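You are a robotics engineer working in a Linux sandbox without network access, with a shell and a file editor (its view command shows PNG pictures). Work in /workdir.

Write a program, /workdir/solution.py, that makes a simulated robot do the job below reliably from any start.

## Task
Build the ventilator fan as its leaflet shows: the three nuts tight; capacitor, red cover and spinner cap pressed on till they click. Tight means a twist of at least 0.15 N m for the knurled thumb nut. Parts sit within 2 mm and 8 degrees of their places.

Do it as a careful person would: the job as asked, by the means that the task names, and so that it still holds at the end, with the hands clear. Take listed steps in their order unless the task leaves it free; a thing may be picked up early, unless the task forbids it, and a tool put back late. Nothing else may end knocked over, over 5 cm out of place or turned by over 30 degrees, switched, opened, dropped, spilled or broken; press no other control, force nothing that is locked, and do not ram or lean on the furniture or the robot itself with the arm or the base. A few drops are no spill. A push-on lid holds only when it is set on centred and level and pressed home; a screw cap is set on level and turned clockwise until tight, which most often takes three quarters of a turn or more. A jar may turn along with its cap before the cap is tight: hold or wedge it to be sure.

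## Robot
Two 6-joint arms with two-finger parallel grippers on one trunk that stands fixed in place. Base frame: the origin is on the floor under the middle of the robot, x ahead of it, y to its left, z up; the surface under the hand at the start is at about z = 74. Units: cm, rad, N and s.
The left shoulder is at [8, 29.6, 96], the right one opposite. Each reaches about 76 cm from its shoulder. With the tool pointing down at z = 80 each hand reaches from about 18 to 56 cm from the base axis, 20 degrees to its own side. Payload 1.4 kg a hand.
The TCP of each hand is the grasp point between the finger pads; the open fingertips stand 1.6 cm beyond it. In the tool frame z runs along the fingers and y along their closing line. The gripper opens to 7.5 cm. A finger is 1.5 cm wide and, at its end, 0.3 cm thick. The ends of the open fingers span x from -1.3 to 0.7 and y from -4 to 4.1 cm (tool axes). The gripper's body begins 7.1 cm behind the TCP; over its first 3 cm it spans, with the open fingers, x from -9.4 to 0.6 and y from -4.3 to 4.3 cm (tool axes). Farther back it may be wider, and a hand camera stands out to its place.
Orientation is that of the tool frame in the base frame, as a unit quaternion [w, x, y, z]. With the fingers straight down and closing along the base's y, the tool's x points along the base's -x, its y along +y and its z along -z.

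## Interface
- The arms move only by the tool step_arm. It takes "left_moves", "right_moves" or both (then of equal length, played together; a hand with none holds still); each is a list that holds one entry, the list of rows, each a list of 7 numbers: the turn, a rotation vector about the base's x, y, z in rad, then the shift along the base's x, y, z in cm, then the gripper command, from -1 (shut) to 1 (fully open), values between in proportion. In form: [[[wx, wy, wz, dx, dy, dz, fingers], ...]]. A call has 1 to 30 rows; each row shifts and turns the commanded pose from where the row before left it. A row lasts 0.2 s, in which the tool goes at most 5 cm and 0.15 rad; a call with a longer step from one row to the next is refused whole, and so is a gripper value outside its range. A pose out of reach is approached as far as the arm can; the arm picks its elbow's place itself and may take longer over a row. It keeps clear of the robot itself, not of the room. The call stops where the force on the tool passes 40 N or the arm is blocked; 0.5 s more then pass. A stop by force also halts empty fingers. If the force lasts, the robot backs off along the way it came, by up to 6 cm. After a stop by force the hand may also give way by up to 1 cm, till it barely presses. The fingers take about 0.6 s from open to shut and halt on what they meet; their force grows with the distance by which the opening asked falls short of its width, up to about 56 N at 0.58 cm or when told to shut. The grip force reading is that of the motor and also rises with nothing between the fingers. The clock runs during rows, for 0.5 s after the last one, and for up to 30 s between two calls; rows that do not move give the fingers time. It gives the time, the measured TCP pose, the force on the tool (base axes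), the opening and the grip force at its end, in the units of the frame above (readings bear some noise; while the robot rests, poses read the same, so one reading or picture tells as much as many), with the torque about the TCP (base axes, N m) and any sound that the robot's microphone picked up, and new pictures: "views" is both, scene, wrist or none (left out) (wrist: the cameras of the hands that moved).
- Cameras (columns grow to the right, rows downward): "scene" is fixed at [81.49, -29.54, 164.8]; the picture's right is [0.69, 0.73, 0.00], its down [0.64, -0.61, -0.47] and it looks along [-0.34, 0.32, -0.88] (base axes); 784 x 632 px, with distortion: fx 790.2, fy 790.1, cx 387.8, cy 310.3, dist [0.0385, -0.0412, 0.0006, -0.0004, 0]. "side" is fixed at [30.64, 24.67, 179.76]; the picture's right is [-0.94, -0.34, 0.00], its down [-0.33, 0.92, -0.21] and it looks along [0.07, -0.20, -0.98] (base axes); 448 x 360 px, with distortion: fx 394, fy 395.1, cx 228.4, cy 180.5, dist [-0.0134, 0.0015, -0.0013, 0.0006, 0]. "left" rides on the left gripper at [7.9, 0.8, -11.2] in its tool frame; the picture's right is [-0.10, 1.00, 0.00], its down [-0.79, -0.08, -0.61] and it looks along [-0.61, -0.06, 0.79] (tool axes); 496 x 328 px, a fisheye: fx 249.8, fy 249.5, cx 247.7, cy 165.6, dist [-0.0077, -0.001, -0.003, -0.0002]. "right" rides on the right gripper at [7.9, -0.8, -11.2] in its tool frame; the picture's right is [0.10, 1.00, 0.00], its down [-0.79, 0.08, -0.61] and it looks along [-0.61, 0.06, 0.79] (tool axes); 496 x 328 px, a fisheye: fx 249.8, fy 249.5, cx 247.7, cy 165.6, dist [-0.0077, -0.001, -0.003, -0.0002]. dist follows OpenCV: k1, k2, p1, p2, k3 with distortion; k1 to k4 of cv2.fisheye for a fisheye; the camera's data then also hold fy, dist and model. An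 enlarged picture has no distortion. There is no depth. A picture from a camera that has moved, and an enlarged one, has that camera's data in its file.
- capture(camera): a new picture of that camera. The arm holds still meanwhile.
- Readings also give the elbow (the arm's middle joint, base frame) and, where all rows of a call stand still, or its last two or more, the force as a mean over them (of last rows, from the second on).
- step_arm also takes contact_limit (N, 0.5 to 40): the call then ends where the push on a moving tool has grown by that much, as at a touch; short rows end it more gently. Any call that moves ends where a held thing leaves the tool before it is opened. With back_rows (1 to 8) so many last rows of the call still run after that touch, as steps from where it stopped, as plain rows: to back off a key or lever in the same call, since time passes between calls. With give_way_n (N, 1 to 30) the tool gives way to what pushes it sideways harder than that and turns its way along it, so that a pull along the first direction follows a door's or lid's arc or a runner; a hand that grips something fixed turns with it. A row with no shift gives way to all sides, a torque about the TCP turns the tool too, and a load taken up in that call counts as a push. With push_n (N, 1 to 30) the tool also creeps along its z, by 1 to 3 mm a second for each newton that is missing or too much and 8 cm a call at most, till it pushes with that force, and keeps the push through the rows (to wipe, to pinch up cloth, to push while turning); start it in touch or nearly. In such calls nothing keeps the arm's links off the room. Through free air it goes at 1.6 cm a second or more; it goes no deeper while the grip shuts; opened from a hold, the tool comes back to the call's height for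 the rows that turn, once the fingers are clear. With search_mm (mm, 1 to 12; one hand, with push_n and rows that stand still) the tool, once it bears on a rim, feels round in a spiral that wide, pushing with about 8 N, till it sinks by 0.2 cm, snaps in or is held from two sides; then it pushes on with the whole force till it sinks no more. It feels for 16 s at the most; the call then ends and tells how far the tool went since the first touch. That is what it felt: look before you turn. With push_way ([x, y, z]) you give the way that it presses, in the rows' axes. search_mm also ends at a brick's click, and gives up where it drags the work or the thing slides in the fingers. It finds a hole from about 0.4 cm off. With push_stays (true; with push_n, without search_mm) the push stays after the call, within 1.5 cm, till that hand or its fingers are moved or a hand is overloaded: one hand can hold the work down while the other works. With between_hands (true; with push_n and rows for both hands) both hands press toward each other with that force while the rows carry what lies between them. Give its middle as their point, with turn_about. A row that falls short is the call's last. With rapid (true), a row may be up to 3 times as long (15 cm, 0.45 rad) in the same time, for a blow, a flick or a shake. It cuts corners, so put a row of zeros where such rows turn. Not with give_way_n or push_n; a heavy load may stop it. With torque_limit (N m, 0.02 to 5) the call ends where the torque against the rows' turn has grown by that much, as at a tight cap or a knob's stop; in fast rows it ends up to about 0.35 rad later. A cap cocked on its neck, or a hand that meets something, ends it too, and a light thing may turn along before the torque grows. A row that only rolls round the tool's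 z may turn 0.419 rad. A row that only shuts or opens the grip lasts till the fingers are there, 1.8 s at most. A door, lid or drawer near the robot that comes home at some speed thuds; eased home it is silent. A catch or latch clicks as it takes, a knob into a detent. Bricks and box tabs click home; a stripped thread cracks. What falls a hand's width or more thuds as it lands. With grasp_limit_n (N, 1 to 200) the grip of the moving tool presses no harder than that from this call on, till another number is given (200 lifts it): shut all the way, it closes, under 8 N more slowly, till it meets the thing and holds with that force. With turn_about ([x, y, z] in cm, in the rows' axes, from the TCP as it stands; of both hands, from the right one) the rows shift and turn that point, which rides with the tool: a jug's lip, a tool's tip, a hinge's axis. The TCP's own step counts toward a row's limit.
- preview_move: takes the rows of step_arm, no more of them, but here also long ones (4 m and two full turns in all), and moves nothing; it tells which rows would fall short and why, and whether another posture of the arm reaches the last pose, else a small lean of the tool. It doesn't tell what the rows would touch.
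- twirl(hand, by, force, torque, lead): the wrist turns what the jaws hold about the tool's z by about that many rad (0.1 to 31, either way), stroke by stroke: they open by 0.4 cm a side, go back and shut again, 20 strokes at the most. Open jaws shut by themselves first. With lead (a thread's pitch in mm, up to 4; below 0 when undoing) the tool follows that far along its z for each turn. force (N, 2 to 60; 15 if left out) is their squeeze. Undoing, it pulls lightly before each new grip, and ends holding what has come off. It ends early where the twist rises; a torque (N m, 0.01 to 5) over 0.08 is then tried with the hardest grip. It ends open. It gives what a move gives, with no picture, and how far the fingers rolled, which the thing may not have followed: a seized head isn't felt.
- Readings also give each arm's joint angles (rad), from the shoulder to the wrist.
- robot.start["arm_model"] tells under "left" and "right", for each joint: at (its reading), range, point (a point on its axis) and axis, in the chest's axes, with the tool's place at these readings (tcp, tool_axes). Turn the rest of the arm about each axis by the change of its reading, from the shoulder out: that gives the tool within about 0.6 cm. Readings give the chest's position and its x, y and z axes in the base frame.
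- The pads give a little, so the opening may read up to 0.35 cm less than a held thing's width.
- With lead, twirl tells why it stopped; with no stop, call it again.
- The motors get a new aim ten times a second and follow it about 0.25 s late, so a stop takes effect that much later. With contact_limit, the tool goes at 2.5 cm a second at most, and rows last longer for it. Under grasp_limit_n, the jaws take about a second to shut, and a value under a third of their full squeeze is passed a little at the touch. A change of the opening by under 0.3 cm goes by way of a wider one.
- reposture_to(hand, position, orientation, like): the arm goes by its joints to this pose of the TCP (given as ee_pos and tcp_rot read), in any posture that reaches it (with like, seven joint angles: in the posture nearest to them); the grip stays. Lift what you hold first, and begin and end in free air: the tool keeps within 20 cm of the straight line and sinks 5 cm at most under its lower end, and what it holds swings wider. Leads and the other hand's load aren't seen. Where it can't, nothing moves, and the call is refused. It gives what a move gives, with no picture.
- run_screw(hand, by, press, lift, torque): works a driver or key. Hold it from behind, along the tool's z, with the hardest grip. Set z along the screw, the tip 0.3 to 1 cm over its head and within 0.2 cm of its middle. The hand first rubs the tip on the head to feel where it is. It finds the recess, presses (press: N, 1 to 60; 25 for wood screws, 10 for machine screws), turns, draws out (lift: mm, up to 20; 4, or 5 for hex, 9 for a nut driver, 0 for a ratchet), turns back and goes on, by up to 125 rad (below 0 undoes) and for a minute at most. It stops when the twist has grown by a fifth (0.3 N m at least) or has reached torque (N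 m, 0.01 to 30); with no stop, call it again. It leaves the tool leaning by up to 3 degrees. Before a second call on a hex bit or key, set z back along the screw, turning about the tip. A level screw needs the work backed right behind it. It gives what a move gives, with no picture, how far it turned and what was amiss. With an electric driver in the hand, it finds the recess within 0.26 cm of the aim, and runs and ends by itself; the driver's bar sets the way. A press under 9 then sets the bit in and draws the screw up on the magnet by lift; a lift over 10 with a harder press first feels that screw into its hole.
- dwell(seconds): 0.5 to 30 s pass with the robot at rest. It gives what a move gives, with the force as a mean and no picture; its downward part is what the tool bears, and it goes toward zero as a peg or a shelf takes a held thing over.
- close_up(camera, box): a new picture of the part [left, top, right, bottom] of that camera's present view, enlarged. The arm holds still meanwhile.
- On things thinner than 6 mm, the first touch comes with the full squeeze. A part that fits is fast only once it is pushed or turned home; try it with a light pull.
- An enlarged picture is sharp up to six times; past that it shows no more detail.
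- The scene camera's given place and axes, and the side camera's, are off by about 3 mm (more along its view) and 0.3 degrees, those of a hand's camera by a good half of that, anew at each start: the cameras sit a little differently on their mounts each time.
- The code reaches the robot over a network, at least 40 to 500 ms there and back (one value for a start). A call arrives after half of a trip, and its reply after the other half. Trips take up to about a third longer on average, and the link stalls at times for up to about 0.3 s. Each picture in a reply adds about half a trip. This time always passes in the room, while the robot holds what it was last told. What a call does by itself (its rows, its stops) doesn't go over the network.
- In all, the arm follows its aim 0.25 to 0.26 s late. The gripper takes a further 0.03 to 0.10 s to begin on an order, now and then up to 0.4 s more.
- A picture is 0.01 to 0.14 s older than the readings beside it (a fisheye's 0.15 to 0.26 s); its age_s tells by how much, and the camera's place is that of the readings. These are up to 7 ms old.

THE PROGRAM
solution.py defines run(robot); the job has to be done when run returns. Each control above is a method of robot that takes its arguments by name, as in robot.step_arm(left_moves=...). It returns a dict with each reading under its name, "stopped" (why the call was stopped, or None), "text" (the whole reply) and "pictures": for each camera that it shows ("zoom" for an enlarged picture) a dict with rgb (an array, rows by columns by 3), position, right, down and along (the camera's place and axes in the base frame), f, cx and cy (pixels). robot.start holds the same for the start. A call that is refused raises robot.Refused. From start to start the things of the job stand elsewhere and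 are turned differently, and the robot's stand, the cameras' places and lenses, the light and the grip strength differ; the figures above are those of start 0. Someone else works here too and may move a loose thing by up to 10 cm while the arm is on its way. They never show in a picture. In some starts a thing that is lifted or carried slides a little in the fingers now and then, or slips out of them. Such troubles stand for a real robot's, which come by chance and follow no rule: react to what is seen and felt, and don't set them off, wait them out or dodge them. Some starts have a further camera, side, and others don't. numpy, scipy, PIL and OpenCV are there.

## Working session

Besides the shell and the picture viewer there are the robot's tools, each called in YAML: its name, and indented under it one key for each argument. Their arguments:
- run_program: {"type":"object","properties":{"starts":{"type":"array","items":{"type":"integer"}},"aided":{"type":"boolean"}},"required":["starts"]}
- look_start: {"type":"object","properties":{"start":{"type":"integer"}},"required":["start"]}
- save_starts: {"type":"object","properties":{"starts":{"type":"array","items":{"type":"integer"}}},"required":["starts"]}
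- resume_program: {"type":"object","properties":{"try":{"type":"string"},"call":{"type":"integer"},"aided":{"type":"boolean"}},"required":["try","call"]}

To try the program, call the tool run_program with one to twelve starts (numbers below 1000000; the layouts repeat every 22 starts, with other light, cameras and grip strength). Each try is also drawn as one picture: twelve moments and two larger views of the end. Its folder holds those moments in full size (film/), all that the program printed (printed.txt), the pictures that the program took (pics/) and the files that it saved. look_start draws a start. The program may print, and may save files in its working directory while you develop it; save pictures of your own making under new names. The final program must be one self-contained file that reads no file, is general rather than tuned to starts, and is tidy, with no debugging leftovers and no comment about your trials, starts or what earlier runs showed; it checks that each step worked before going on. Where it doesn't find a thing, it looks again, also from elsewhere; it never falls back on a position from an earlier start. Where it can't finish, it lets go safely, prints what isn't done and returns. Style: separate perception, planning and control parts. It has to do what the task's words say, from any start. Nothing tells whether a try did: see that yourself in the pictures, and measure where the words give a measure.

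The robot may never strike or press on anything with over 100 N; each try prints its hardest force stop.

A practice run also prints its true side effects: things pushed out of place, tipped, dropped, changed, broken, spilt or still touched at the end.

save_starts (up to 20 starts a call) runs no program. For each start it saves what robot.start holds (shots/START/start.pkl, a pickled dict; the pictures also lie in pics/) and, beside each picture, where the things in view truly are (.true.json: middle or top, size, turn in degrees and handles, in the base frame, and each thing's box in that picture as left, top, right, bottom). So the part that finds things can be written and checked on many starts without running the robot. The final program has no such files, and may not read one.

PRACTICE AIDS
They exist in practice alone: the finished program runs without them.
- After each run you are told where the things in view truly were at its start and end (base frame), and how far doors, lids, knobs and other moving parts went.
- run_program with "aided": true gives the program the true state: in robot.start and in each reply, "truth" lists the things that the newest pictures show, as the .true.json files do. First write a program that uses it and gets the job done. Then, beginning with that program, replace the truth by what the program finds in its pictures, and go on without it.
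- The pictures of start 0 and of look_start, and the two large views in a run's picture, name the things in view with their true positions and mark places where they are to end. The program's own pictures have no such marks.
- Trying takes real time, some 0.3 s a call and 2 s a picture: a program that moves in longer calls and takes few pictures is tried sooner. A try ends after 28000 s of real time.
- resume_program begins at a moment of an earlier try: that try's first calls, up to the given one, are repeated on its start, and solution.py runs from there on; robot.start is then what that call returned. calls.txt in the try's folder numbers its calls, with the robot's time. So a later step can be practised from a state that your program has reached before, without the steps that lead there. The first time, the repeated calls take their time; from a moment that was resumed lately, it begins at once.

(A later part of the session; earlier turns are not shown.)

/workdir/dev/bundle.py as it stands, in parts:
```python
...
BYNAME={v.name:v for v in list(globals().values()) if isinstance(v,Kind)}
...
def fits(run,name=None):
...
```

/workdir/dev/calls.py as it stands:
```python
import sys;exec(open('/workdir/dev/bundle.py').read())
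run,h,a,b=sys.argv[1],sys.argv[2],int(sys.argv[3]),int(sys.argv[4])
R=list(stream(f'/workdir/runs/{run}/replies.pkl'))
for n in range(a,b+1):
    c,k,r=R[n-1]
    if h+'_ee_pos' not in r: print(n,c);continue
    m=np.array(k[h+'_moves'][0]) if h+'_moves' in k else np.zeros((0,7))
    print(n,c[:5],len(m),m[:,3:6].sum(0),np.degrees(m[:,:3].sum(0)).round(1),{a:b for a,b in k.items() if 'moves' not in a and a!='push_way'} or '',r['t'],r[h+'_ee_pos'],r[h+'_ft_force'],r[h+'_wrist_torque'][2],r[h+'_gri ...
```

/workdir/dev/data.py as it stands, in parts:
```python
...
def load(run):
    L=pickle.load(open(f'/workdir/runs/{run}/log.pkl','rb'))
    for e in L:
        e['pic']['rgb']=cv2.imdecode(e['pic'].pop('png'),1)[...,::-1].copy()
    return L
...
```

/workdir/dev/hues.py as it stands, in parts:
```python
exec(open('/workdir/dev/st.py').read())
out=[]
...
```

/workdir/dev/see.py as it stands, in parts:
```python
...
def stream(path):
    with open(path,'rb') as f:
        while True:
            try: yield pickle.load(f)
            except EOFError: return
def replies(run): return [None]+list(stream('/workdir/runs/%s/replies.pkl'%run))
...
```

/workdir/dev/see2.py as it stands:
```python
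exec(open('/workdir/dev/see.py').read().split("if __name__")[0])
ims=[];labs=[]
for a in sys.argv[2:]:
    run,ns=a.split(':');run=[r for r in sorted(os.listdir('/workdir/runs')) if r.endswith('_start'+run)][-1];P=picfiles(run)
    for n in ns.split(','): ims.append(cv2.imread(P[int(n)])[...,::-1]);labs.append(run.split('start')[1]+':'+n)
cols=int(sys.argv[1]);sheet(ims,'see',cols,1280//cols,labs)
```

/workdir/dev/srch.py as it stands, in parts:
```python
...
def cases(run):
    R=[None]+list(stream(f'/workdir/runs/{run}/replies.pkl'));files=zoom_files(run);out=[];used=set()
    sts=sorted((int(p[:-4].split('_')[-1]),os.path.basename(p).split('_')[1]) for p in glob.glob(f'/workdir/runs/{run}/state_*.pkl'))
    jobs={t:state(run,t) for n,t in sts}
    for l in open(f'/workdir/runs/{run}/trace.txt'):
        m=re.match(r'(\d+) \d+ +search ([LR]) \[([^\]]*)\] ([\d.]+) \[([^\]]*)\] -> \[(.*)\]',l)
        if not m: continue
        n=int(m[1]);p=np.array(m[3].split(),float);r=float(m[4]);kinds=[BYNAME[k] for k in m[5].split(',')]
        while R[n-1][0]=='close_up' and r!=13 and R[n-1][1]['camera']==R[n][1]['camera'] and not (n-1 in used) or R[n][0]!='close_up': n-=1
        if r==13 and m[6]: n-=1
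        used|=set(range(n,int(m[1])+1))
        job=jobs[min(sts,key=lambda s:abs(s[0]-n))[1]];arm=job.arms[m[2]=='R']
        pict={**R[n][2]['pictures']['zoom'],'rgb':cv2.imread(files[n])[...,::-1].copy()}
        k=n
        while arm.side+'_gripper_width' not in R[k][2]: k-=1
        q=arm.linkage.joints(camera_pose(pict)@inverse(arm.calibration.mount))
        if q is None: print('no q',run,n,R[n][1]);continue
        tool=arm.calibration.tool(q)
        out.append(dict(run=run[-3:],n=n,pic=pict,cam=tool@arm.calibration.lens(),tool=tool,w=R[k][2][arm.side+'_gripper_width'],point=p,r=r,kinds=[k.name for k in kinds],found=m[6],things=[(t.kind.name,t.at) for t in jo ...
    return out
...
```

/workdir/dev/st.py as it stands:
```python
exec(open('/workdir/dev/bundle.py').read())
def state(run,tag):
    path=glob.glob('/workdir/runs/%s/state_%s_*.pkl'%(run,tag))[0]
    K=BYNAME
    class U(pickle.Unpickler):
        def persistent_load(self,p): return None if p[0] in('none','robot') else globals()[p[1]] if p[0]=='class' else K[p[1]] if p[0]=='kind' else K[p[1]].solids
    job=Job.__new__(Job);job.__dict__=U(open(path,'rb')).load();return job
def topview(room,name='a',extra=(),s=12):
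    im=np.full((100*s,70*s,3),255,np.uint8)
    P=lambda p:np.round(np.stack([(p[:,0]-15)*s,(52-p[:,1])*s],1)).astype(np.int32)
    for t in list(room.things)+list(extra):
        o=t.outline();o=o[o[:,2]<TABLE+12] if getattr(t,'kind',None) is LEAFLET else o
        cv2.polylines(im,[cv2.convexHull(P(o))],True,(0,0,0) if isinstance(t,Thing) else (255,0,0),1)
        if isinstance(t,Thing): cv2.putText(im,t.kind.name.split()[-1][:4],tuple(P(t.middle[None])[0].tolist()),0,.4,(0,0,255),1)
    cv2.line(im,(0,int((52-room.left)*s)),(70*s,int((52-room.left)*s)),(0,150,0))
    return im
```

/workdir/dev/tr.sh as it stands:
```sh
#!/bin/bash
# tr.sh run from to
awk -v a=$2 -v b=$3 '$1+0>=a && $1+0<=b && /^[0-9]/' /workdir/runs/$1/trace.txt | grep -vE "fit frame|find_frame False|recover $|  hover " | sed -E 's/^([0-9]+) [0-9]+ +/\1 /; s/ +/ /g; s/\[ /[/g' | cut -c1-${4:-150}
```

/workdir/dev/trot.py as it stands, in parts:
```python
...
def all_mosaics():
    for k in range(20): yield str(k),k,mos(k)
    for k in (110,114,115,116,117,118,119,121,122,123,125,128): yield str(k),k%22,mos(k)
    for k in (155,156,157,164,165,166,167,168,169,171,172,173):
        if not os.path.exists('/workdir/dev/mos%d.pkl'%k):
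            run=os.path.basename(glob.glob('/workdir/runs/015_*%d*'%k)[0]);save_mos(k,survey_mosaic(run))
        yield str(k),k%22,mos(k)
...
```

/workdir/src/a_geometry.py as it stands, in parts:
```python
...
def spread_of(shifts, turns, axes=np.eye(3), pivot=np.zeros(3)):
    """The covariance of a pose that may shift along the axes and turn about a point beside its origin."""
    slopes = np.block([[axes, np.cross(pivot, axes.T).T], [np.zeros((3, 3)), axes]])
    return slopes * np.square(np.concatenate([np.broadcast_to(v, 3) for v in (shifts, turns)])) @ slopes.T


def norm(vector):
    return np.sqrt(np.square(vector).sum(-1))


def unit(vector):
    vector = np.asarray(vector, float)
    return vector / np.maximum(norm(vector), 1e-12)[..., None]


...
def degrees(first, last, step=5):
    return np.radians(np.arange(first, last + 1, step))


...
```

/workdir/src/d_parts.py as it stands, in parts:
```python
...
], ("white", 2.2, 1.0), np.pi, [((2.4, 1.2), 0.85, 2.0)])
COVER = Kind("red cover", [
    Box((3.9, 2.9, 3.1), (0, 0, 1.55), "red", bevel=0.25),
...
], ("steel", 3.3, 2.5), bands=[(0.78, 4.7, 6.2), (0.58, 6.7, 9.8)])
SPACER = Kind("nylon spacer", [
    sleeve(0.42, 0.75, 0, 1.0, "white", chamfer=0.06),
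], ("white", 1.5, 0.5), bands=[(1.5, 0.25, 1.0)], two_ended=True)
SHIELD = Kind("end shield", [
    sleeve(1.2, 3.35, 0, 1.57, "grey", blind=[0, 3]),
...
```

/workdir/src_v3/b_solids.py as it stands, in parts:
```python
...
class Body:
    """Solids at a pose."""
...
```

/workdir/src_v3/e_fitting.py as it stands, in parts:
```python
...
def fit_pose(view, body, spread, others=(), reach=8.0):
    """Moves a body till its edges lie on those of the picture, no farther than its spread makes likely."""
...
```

View /workdir/v/a.jpg

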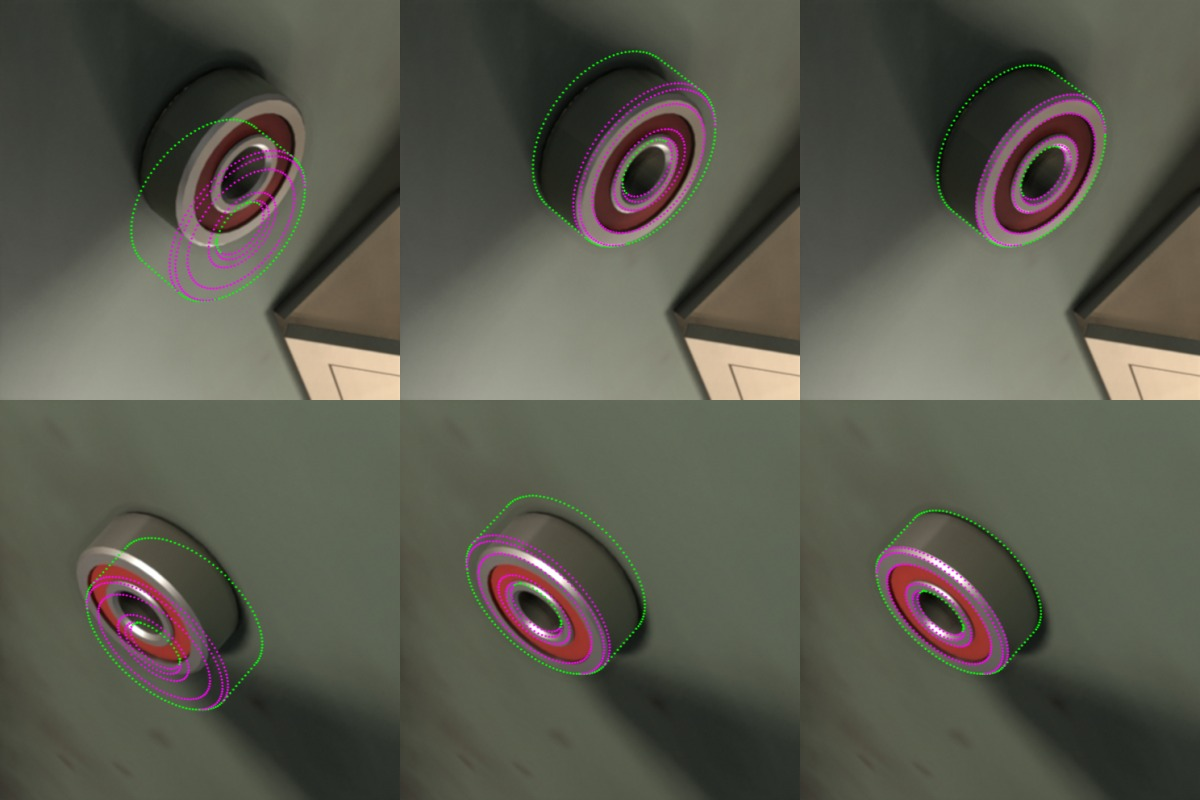

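```bash
cd /workdir; export OPENBLAS_NUM_THREADS=1; cat > /tmp/s.py <<'E'
exec(open('/workdir/dev/st.py').read())
out=[]
for run in sorted(os.path.basename(r) for r in glob.glob('/workdir/runs/015_*'))[int(sys.argv[1])::2]:
    R=[None]+list(stream(f'/workdir/runs/{run}/replies.pkl'))
    for e in fits(run):
        if not e['name'] or e['name'][0] not in('bearing','nut','collar','red cover','stator','end shield','frame','tube','nylon spacer'): continue
        if R[e['n']][0]!='close_up' or R[e['n']][1]['camera']=='scene' or e['prior'][2,3]>75.6 or e['prior'][2,2]<.99: continue
        K=BYNAME[e['name'][0]];v=e['view'];dist=norm(v.eye-e['at'][:3,3])
        if np.sqrt(e['spread'][2,2])>.3 or e['spread'][4,4]>0.03**2 or dist>24: continue
        sp=e['spread']+spread_of(0.4,0.02)
        f=fit_pose(v,Body(K.solids,e['at']),sp,e['others'],reach=16)
        side=R[e['n']][1]['camera'];base=np.array([6,30 if side=='left' else -30])
        if f.score>.3: out.append((int(run[-3:]),e['n'],side=='left',norm(e['at'][:2,3]-base),dist,np.degrees(np.arcsin(-unit(e['at'][:3,3]-v.eye)[2])),f.at[2,3]-e['prior'][2,3],e['at'][2,3]-e['prior'][2,3],e['score'],f.score,list(BYNAME).index(K.name),v.at[2,0]))
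pickle.dump(out,open('/tmp/z%s.pkl'%sys.argv[1],'wb'))
E
(python /tmp/s.py 0 & python /tmp/s.py 1; wait); python - <<'E'
exec(open('/workdir/dev/st.py').read())
A=np.array(pickle.load(open('/tmp/z0.pkl','rb'))+pickle.load(open('/tmp/z1.pkl','rb')));names=list(BYNAME)
print(len(A))
for lo,hi in ((20,35),(35,42),(42,48),(48,54),(54,60),(60,65),(65,80)):
    s=A[(A[:,3]>=lo)&(A[:,3]<hi)&(A[:,10]!=0)];print(lo,hi,len(s),'dz mean %.2f sd %.2f | used %.2f sd %.2f| score %.2f->%.2f'%(s[:,6].mean(),s[:,6].std(),s[:,7].mean(),s[:,7].std(),s[:,8].mean(),s[:,9].mean()))
for k in set(A[:,10]):
    s=A[(A[:,10]==k)&(A[:,3]<50)];print(names[int(k)],len(s),'%.2f %.2f'%(s[:,6].mean(),s[:,6].std()))
for r in A[A[:,3]>58]: print('%d:%d L%d r%.0f d%.0f el%.0f dz %.2f used %.2f s %.2f->%.2f'%tuple(r[:10]),names[int(r[10])],'roll %.1f'%r[11])
E
```

```text
128
20 35 38 dz mean 0.05 sd 0.09 | used 0.04 sd 0.07| score 0.43->0.43
35 42 24 dz mean 0.02 sd 0.13 | used 0.03 sd 0.11| score 0.45->0.45
42 48 6 dz mean 0.01 sd 0.25 | used 0.04 sd 0.10| score 0.45->0.46
48 54 4 dz mean -0.13 sd 0.07 | used -0.10 sd 0.07| score 0.50->0.51
54 60 2 dz mean 0.07 sd 0.04 | used 0.07 sd 0.03| score 0.52->0.52
60 65 3 dz mean 0.09 sd 0.02 | used 0.05 sd 0.03| score 0.41->0.42
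65 80 11 dz mean -0.21 sd 0.24 | used -0.09 sd 0.14| score 0.40->0.45
frame 37 0.08 0.08
red cover 1 0.13 0.00
tube 10 -0.08 0.13
bearing 21 -0.00 0.12
stator 3 0.00 0.11
nylon spacer 3 -0.11 0.10
nut 31 0.11 0.08
collar 0 nan nan
155:103 L0 r63 d19 el31 dz 0.12 used 0.09 s 0.53->0.57 red cover roll -0.0
155:120 L1 r66 d17 el21 dz -0.26 used -0.25 s 0.49->0.49 bearing roll 0.1
157:226 L1 r65 d18 el25 dz -0.38 used -0.32 s 0.40->0.42 nut roll 0.1
157:240 L1 r68 d15 el32 dz -0.14 used -0.17 s 0.38->0.38 nut roll -0.7
167:112 L1 r68 d14 el36 dz -0.62 used -0.03 s 0.19->0.50 bearing roll 0.7
167:118 L1 r68 d15 el30 dz -0.60 used -0.08 s 0.18->0.46 bearing roll -0.7
169:161 L1 r64 d19 el33 dz 0.10 used 0.05 s 0.32->0.33 nut roll 0.1
156:132 L1 r65 d18 el23 dz -0.14 used -0.08 s 0.49->0.51 nylon spacer roll 0.1
164:123 L1 r66 d18 el18 dz -0.27 used -0.24 s 0.48->0.47 bearing roll 0.1
168:96 L1 r66 d19 el28 dz 0.00 used -0.01 s 0.49->0.51 tube roll 0.1
168:114 L1 r74 d15 el31 dz 0.17 used 0.12 s 0.43->0.43 bearing roll 0.8
168:128 L1 r71 d15 el30 dz 0.07 used 0.07 s 0.50->0.50 bearing roll -0.7
168:142 L1 r66 d17 el29 dz -0.17 used 0.03 s 0.43->0.32 bearing roll 0.1
173:163 L1 r62 d23 el46 dz 0.06 used 0.02 s 0.37->0.37 tube roll 0.0<stdin>:7: RuntimeWarning: Mean of empty slice.
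numpy/_core/_methods.py:144: RuntimeWarning: invalid value encountered in scalar divide
  ret = ret.dtype.type(ret / rcount)
numpy/_core/_methods.py:222: RuntimeWarning: Degrees of freedom <= 0 for slice
  ret = _var(a, axis=axis, dtype=dtype, out=out, ddof=ddof,
numpy/_core/_methods.py:180: RuntimeWarning: invalid value encountered in divide
  arrmean = um.true_divide(arrmean, div, out=arrmean,
numpy/_core/_methods.py:214: RuntimeWarning: invalid value encountered in scalar divide
  ret = ret.dtype.type(ret / rcount)
```

```bash
cd /workdir; cat dev/exp.py; dev/tr.sh 015_start173 155 232 150 | grep -v "^[0-9]* ROOM"
```

```text
def _hard(job,step):
    things=job.room.loose(step.kind)
    if step.kind in job.room.missing(): job.find(step.kind)
    for _ in range(8):
        job.clear_doubts(step.kind)
        room=job.room;keep=Room.loose;todo=None
        for th in room.loose(step.kind):
            Room.loose=lambda s,kind=None:[t for t in keep(s,kind) if kind is None or t is th]
            try: e=next_errand(room,job.arms,step)
            finally: Room.loose=keep
            flat=th.tilt<.2 or th.kind.two_ended and th.tilt>2.9
            if e is None: th.doubtful=True;raise Setback('no way')
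            if e.thing is th and (flat and (type(e) is Fitting or type(e) is Errand and th.middle[0]<67) or type(e) is Fitting and th.kind is ROTOR): continue
            todo=e;break
        if todo is None:
            if step.kind in job.room.missing(): job.find(step.kind);continue
            return
        say('errand',_fmt(e),'cpu %.0f'%time.process_time())
        if isinstance(e,Fitting): job.take(e);job.put_down(e.arm,Errand(room,e.arm,e.thing).destination())
        else: job.shift(e)
def _run(robot):
    job=Job(robot);now=lambda:job.link.readings['t']
    if not job.attempt(job.prepare): return
    say('ROOM',*[_fmt(t) for t in job.room.things],'missing',_fmt(job.room.missing()));checkpoint(job,'p')
    job.attempt(job.site_frame,tries=3)
    for step in {s.kind:s for s in job.steps}.values():
        if now()<520 and not job.attempt(_hard,job,step,tries=3): say('GAVE UP',step.kind.name)
    say('ROOM',*[_fmt(t) for t in job.room.things],'missing',_fmt(job.room.missing()));checkpoint(job,'h')
    if now()<400:
        for step in [job.steps[i] for i in (6,8,17)]:
            if now()>560 or not job.attempt(job.fit,step,tries=2): break
    job.attempt(job.park,*job.arms);print('t',now(),[s.kind.name for s in job.steps if s.done])
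155 fit propeller s0.44 sh1.00 d [0.12 -0.18 -0.05] [0. 0.1 0.6] chi1
155 errand Raking L carrier[69.1 9.4 74.5] T90 cost 7.8 tilt62 w0.0 o0.0 cpu 43
155 rake Raking L carrier[69.1 9.4 74.5] T90 cost 7.8 tilt62 w0.0 o0.0
158 fit board s0.43 sh0.66 d [-0.14 -0.68 -0.07] [-0.1 -0.3 0.4] chi2
159 fit fuse carrier s0.63 sh1.00 d [0.07 -0.04 0.05] [0.6 -0.4 1.5] chi1
159 SETBACK no good grip on the fuse carrier
160 errand Errand L tube[66.7 17.8 74. ] cost 4.7 tilt34 w1.2 o2.8 cpu 48
160 take Errand L tube[66.7 17.8 74. ] cost 4.7 tilt34 w1.2 o2.8
162 fit board s0.56 sh0.56 d [-0.21 0.33 -0.02] [0. -0. 0.2] chi2
163 fit tube s0.37 sh0.76 d [0.08 -0.1 0.02] [0.1 -0.1 -0. ] chi0
167 close_in 3 [-0.05 0. -0.01] 0.1
170 fit tube s0.19 sh0.66 d [0.07 -0.13 0.25] [-0.1 0.2 0. ] chi4
170 fit tube s0.34 sh0.51 d [0.22 -0.15 0.71] [0.1 1.9 0. ] chi3
170 held w0.97 [-0.24 0.16 -0.72 -0. -0.03 -0. ]
170 put_down L [45.5 34. 74. ]
172 fit tube s0.35 sh0.15 d [0. -0.08 0.01] [0.1 -0.3 -0. ] chi1
172 fit tube s0.01 sh0.18 d [2.05 1.13 0.54] [-1.4 11.4 0. ] chi112
174 close_in 2 [0.02 0.04 0.01] 0.0
175 let_go L
178 fit tube s0.49 sh0.37 d [-1.07 0.06 -0.29] [0.4 0.3 0.1] chi15
178 errand Raking L carrier[69.1 9.4 74.5] T90 cost 7.0 tilt58 w0.0 o0.0 cpu 51
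178 rake Raking L carrier[69.1 9.4 74.5] T90 cost 7.0 tilt58 w0.0 o0.0
180 fit board s0.50 sh0.71 d [0.22 -0.3 0. ] [0. -0.1 -0.2] chi2
181 fit fuse carrier s0.63 sh1.00 d [-0.46 0.5 -0.04] [0.2 -0. 1. ] chi6
181 SETBACK no good grip on the fuse carrier
183 GAVE UP fuse carrier
183 fit step:bearing
183 take Fitting L bearing[33.8 9.6 74. ] cost 2.5 tilt0 w2.4 o4.0
184 !! step_arm None heard: thud
185 fit bearing s0.52 sh1.00 d [0.16 -0.22 0.09] [-0.1 0. 0. ] chi0
188 close_in 3 [0.23 -0.13 -0.02] 0.7
191 fit bearing s0.45 sh0.92 d [0.04 -0.01 0.07] [-0.7 -0.7 0. ] chi0
191 held w2.28 [-0.17 0.21 -0.04 0.02 0.02 0. ]
191 set_in Fitting L bearing[33.8 9.5 75.3] cost 2.6 tilt0 w2.4 o4.0
192 pass_gate 0.59 0.50
193 fit bearing s0.48 sh0.92 d [-0. 0. 0.01] [0.1 0.1 0. ] chi0
198 close_in 4 [-0.04 -0.01 0.03] 0.3
199 lower 0.50 -> True
199 h 0.54 F [-0.3, 0.7, 2.2]
199 let_go L
203 fit bearing s0.54 sh0.84 d [0.03 0.03 0.05] [-0.1 -0.1 0. ] chi0
203 misfit -> 0.05 0.00
203 secure -> True
203 DONE bearing cpu 64
203 fit step:rotor
203 take Fitting L rotor[38.1 34.1 74. ] cost 0.0 tilt0 w0.8 o2.4
205 fit rotor s0.02 sh1.00 d [0.84 0.08 0.03] [0. 0.1 -0.1] chi9
205 SETBACK the rotor is not where it was
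206 fit step:rotor
206 reconsider rotor[38.1 34.1 74. ]
208 search L [38.12 34.05 79. ] 9.64 [rotor] -> []
209 fit rotor s0.09 sh1.00 d [1.82 -0.18 0.07] [0. 0. -0.] chi9
210 search L [38.12 34.05 79. ] 13 [rotor] -> []
212 search L [38.12 34.05 79. ] 9.64 [rotor] -> []
213 fit rotor s0.02 sh0.34 d [-0.29 1.79 0.03] [0. 0. -0.] chi9
214 search L [38.12 34.05 79. ] 13 [rotor] -> []
214 survey
226 room leaflet[74.5 -7.6 74. ] shield[64.1 -29.9 74. ] cover[55.7 -40.1 73.9] capacitor[66.8 -18. 74. ] nut[44.5 4.6 74. ] nut[38.2 -13.3 74. ] coll
226 reconsider rotor[70.9 4.9 75.6] T89
229 search L [65.91 4.93 75.63] 9.64 [rotor] -> []
230 fit rotor s0.46 sh1.00 d [-0.32 -0.54 0.07] [0. -0.2 -1.2] chi1
230 take Fitting L rotor[70.6 4.3 75.6] T89 cost 2.5 tilt54 w0.8 o2.4
232 fit board s0.48 sh0.44 d [0.03 -0.03 0.03] [0. -0. -0.2] chi0
```

```bash
cd /workdir; export OPENBLAS_NUM_THREADS=1; python dev/see2.py 4 173:170 173:172 173:178 173:180; cat src/c_robot.py | sed -n 55,90p; python dev/calls.py 015_start173 left 170 179 | cut -c1-160
```

```text
    def loads(self, q):
        """Roughly the torques of the arm's own weight on its three level joints, in N m."""
        tool, points = self.chain(q)
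        out = unit(points[1] - points[0])
        masses = np.array([points[2], points[3], (points[4] + tool[:3, 3]) / 2]) @ out
        return np.array([0.1 * (masses[k:] - points[k + 1] @ out).sum() for k in range(3)])


def limit_margin(q):
    return min((q - LOWEST).min(), (HIGHEST - q).min())


FINGER_SECTIONS = [(FINGERTIP, -0.55, 0.22), (-1.1, -3.2, 0.65), (-3.9, -6.0, 2.1), (-5.0, -9.4, 2.8),
                   (-6.6, -9.4, 2.8)]
PALM = [Box((10.2, 9.2, 2.4), (-4.5, 0, -7.8), weight=0), Box((7, 6, 14), (-5, 0, -16), weight=0)]
CAMERA_MOUNT = [Box((10, 2, 1.2), (3.5, 0, -12.2), weight=0),
                Hull([(x, y, z) for x, z in ((8.9, -10.4), (6.9, -12), (10.4, -12.4), (8.4, -13.9)) for y in (-2, 2)])]


@functools.cache
def finger_solids(tenths):
    """Both fingers at an opening in mm; each section gives z, the least x and the thickness."""
    return [Hull([(x, side * (tenths / 20 + y), z) for z, least, thickness in pair
                  for x in (least, 0.6) for y in (0, thickness)])
            for pair in itertools.pairwise(FINGER_SECTIONS) for side in (-1, 1)]


def gripper_body(tool, opening):
    return Body(finger_solids(round(10 * opening)) + PALM, tool)


170 close_up
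171 step_ 12 [-21.42  15.92  -5.87] [-0.1 -2.4 15.2]  315.1 [44.31, 33.66, 78.77] [0.1, -1.0, 1.0] 0.01 0.97 
172 close_up
173 step_ 3 [-0.17 -0.04 -1.94] [ 0.1  0.9 -0.3]  316.7 [44.01, 33.58, 76.73] [-0.5, -0.8, 2.1] 0.01 0.97 
174 step_ 3 [ 0.04  0.03 -0.46] [ 0.1  0.  -0.1]  318.0 [44.05, 33.59, 76.25] [-0.3, 0.2, 1.6] 0.0 0.97 
175 step_ 3 [-0.01 -0.   -0.71] [-0.  0. -0.]  319.3 [44.13, 33.63, 75.64] [-0.5, 0.6, 1.9] 0.02 0.97 
176 step_ 2 [0. 0. 0.] [0. 0. 0.]  320.6 [44.14, 33.68, 75.64] [-0.6, -0.7, 1.4] 0.02 1.45 
177 step_ 7 [-3.   -0.42  4.13] [0.  0.1 0.1]  322.7 [41.15, 33.24, 79.49] [1.4, -0.5, -1.1] -0.01 1.45 
178 close_up
179 step_ 20 [ 28.32 -22.4   -2.05] [-23.5 -38.3  77.9]  330.0 [69.33, 10.82, 78.0] [-2.7, 1.8, 2.3] -0.11 0.01 
```

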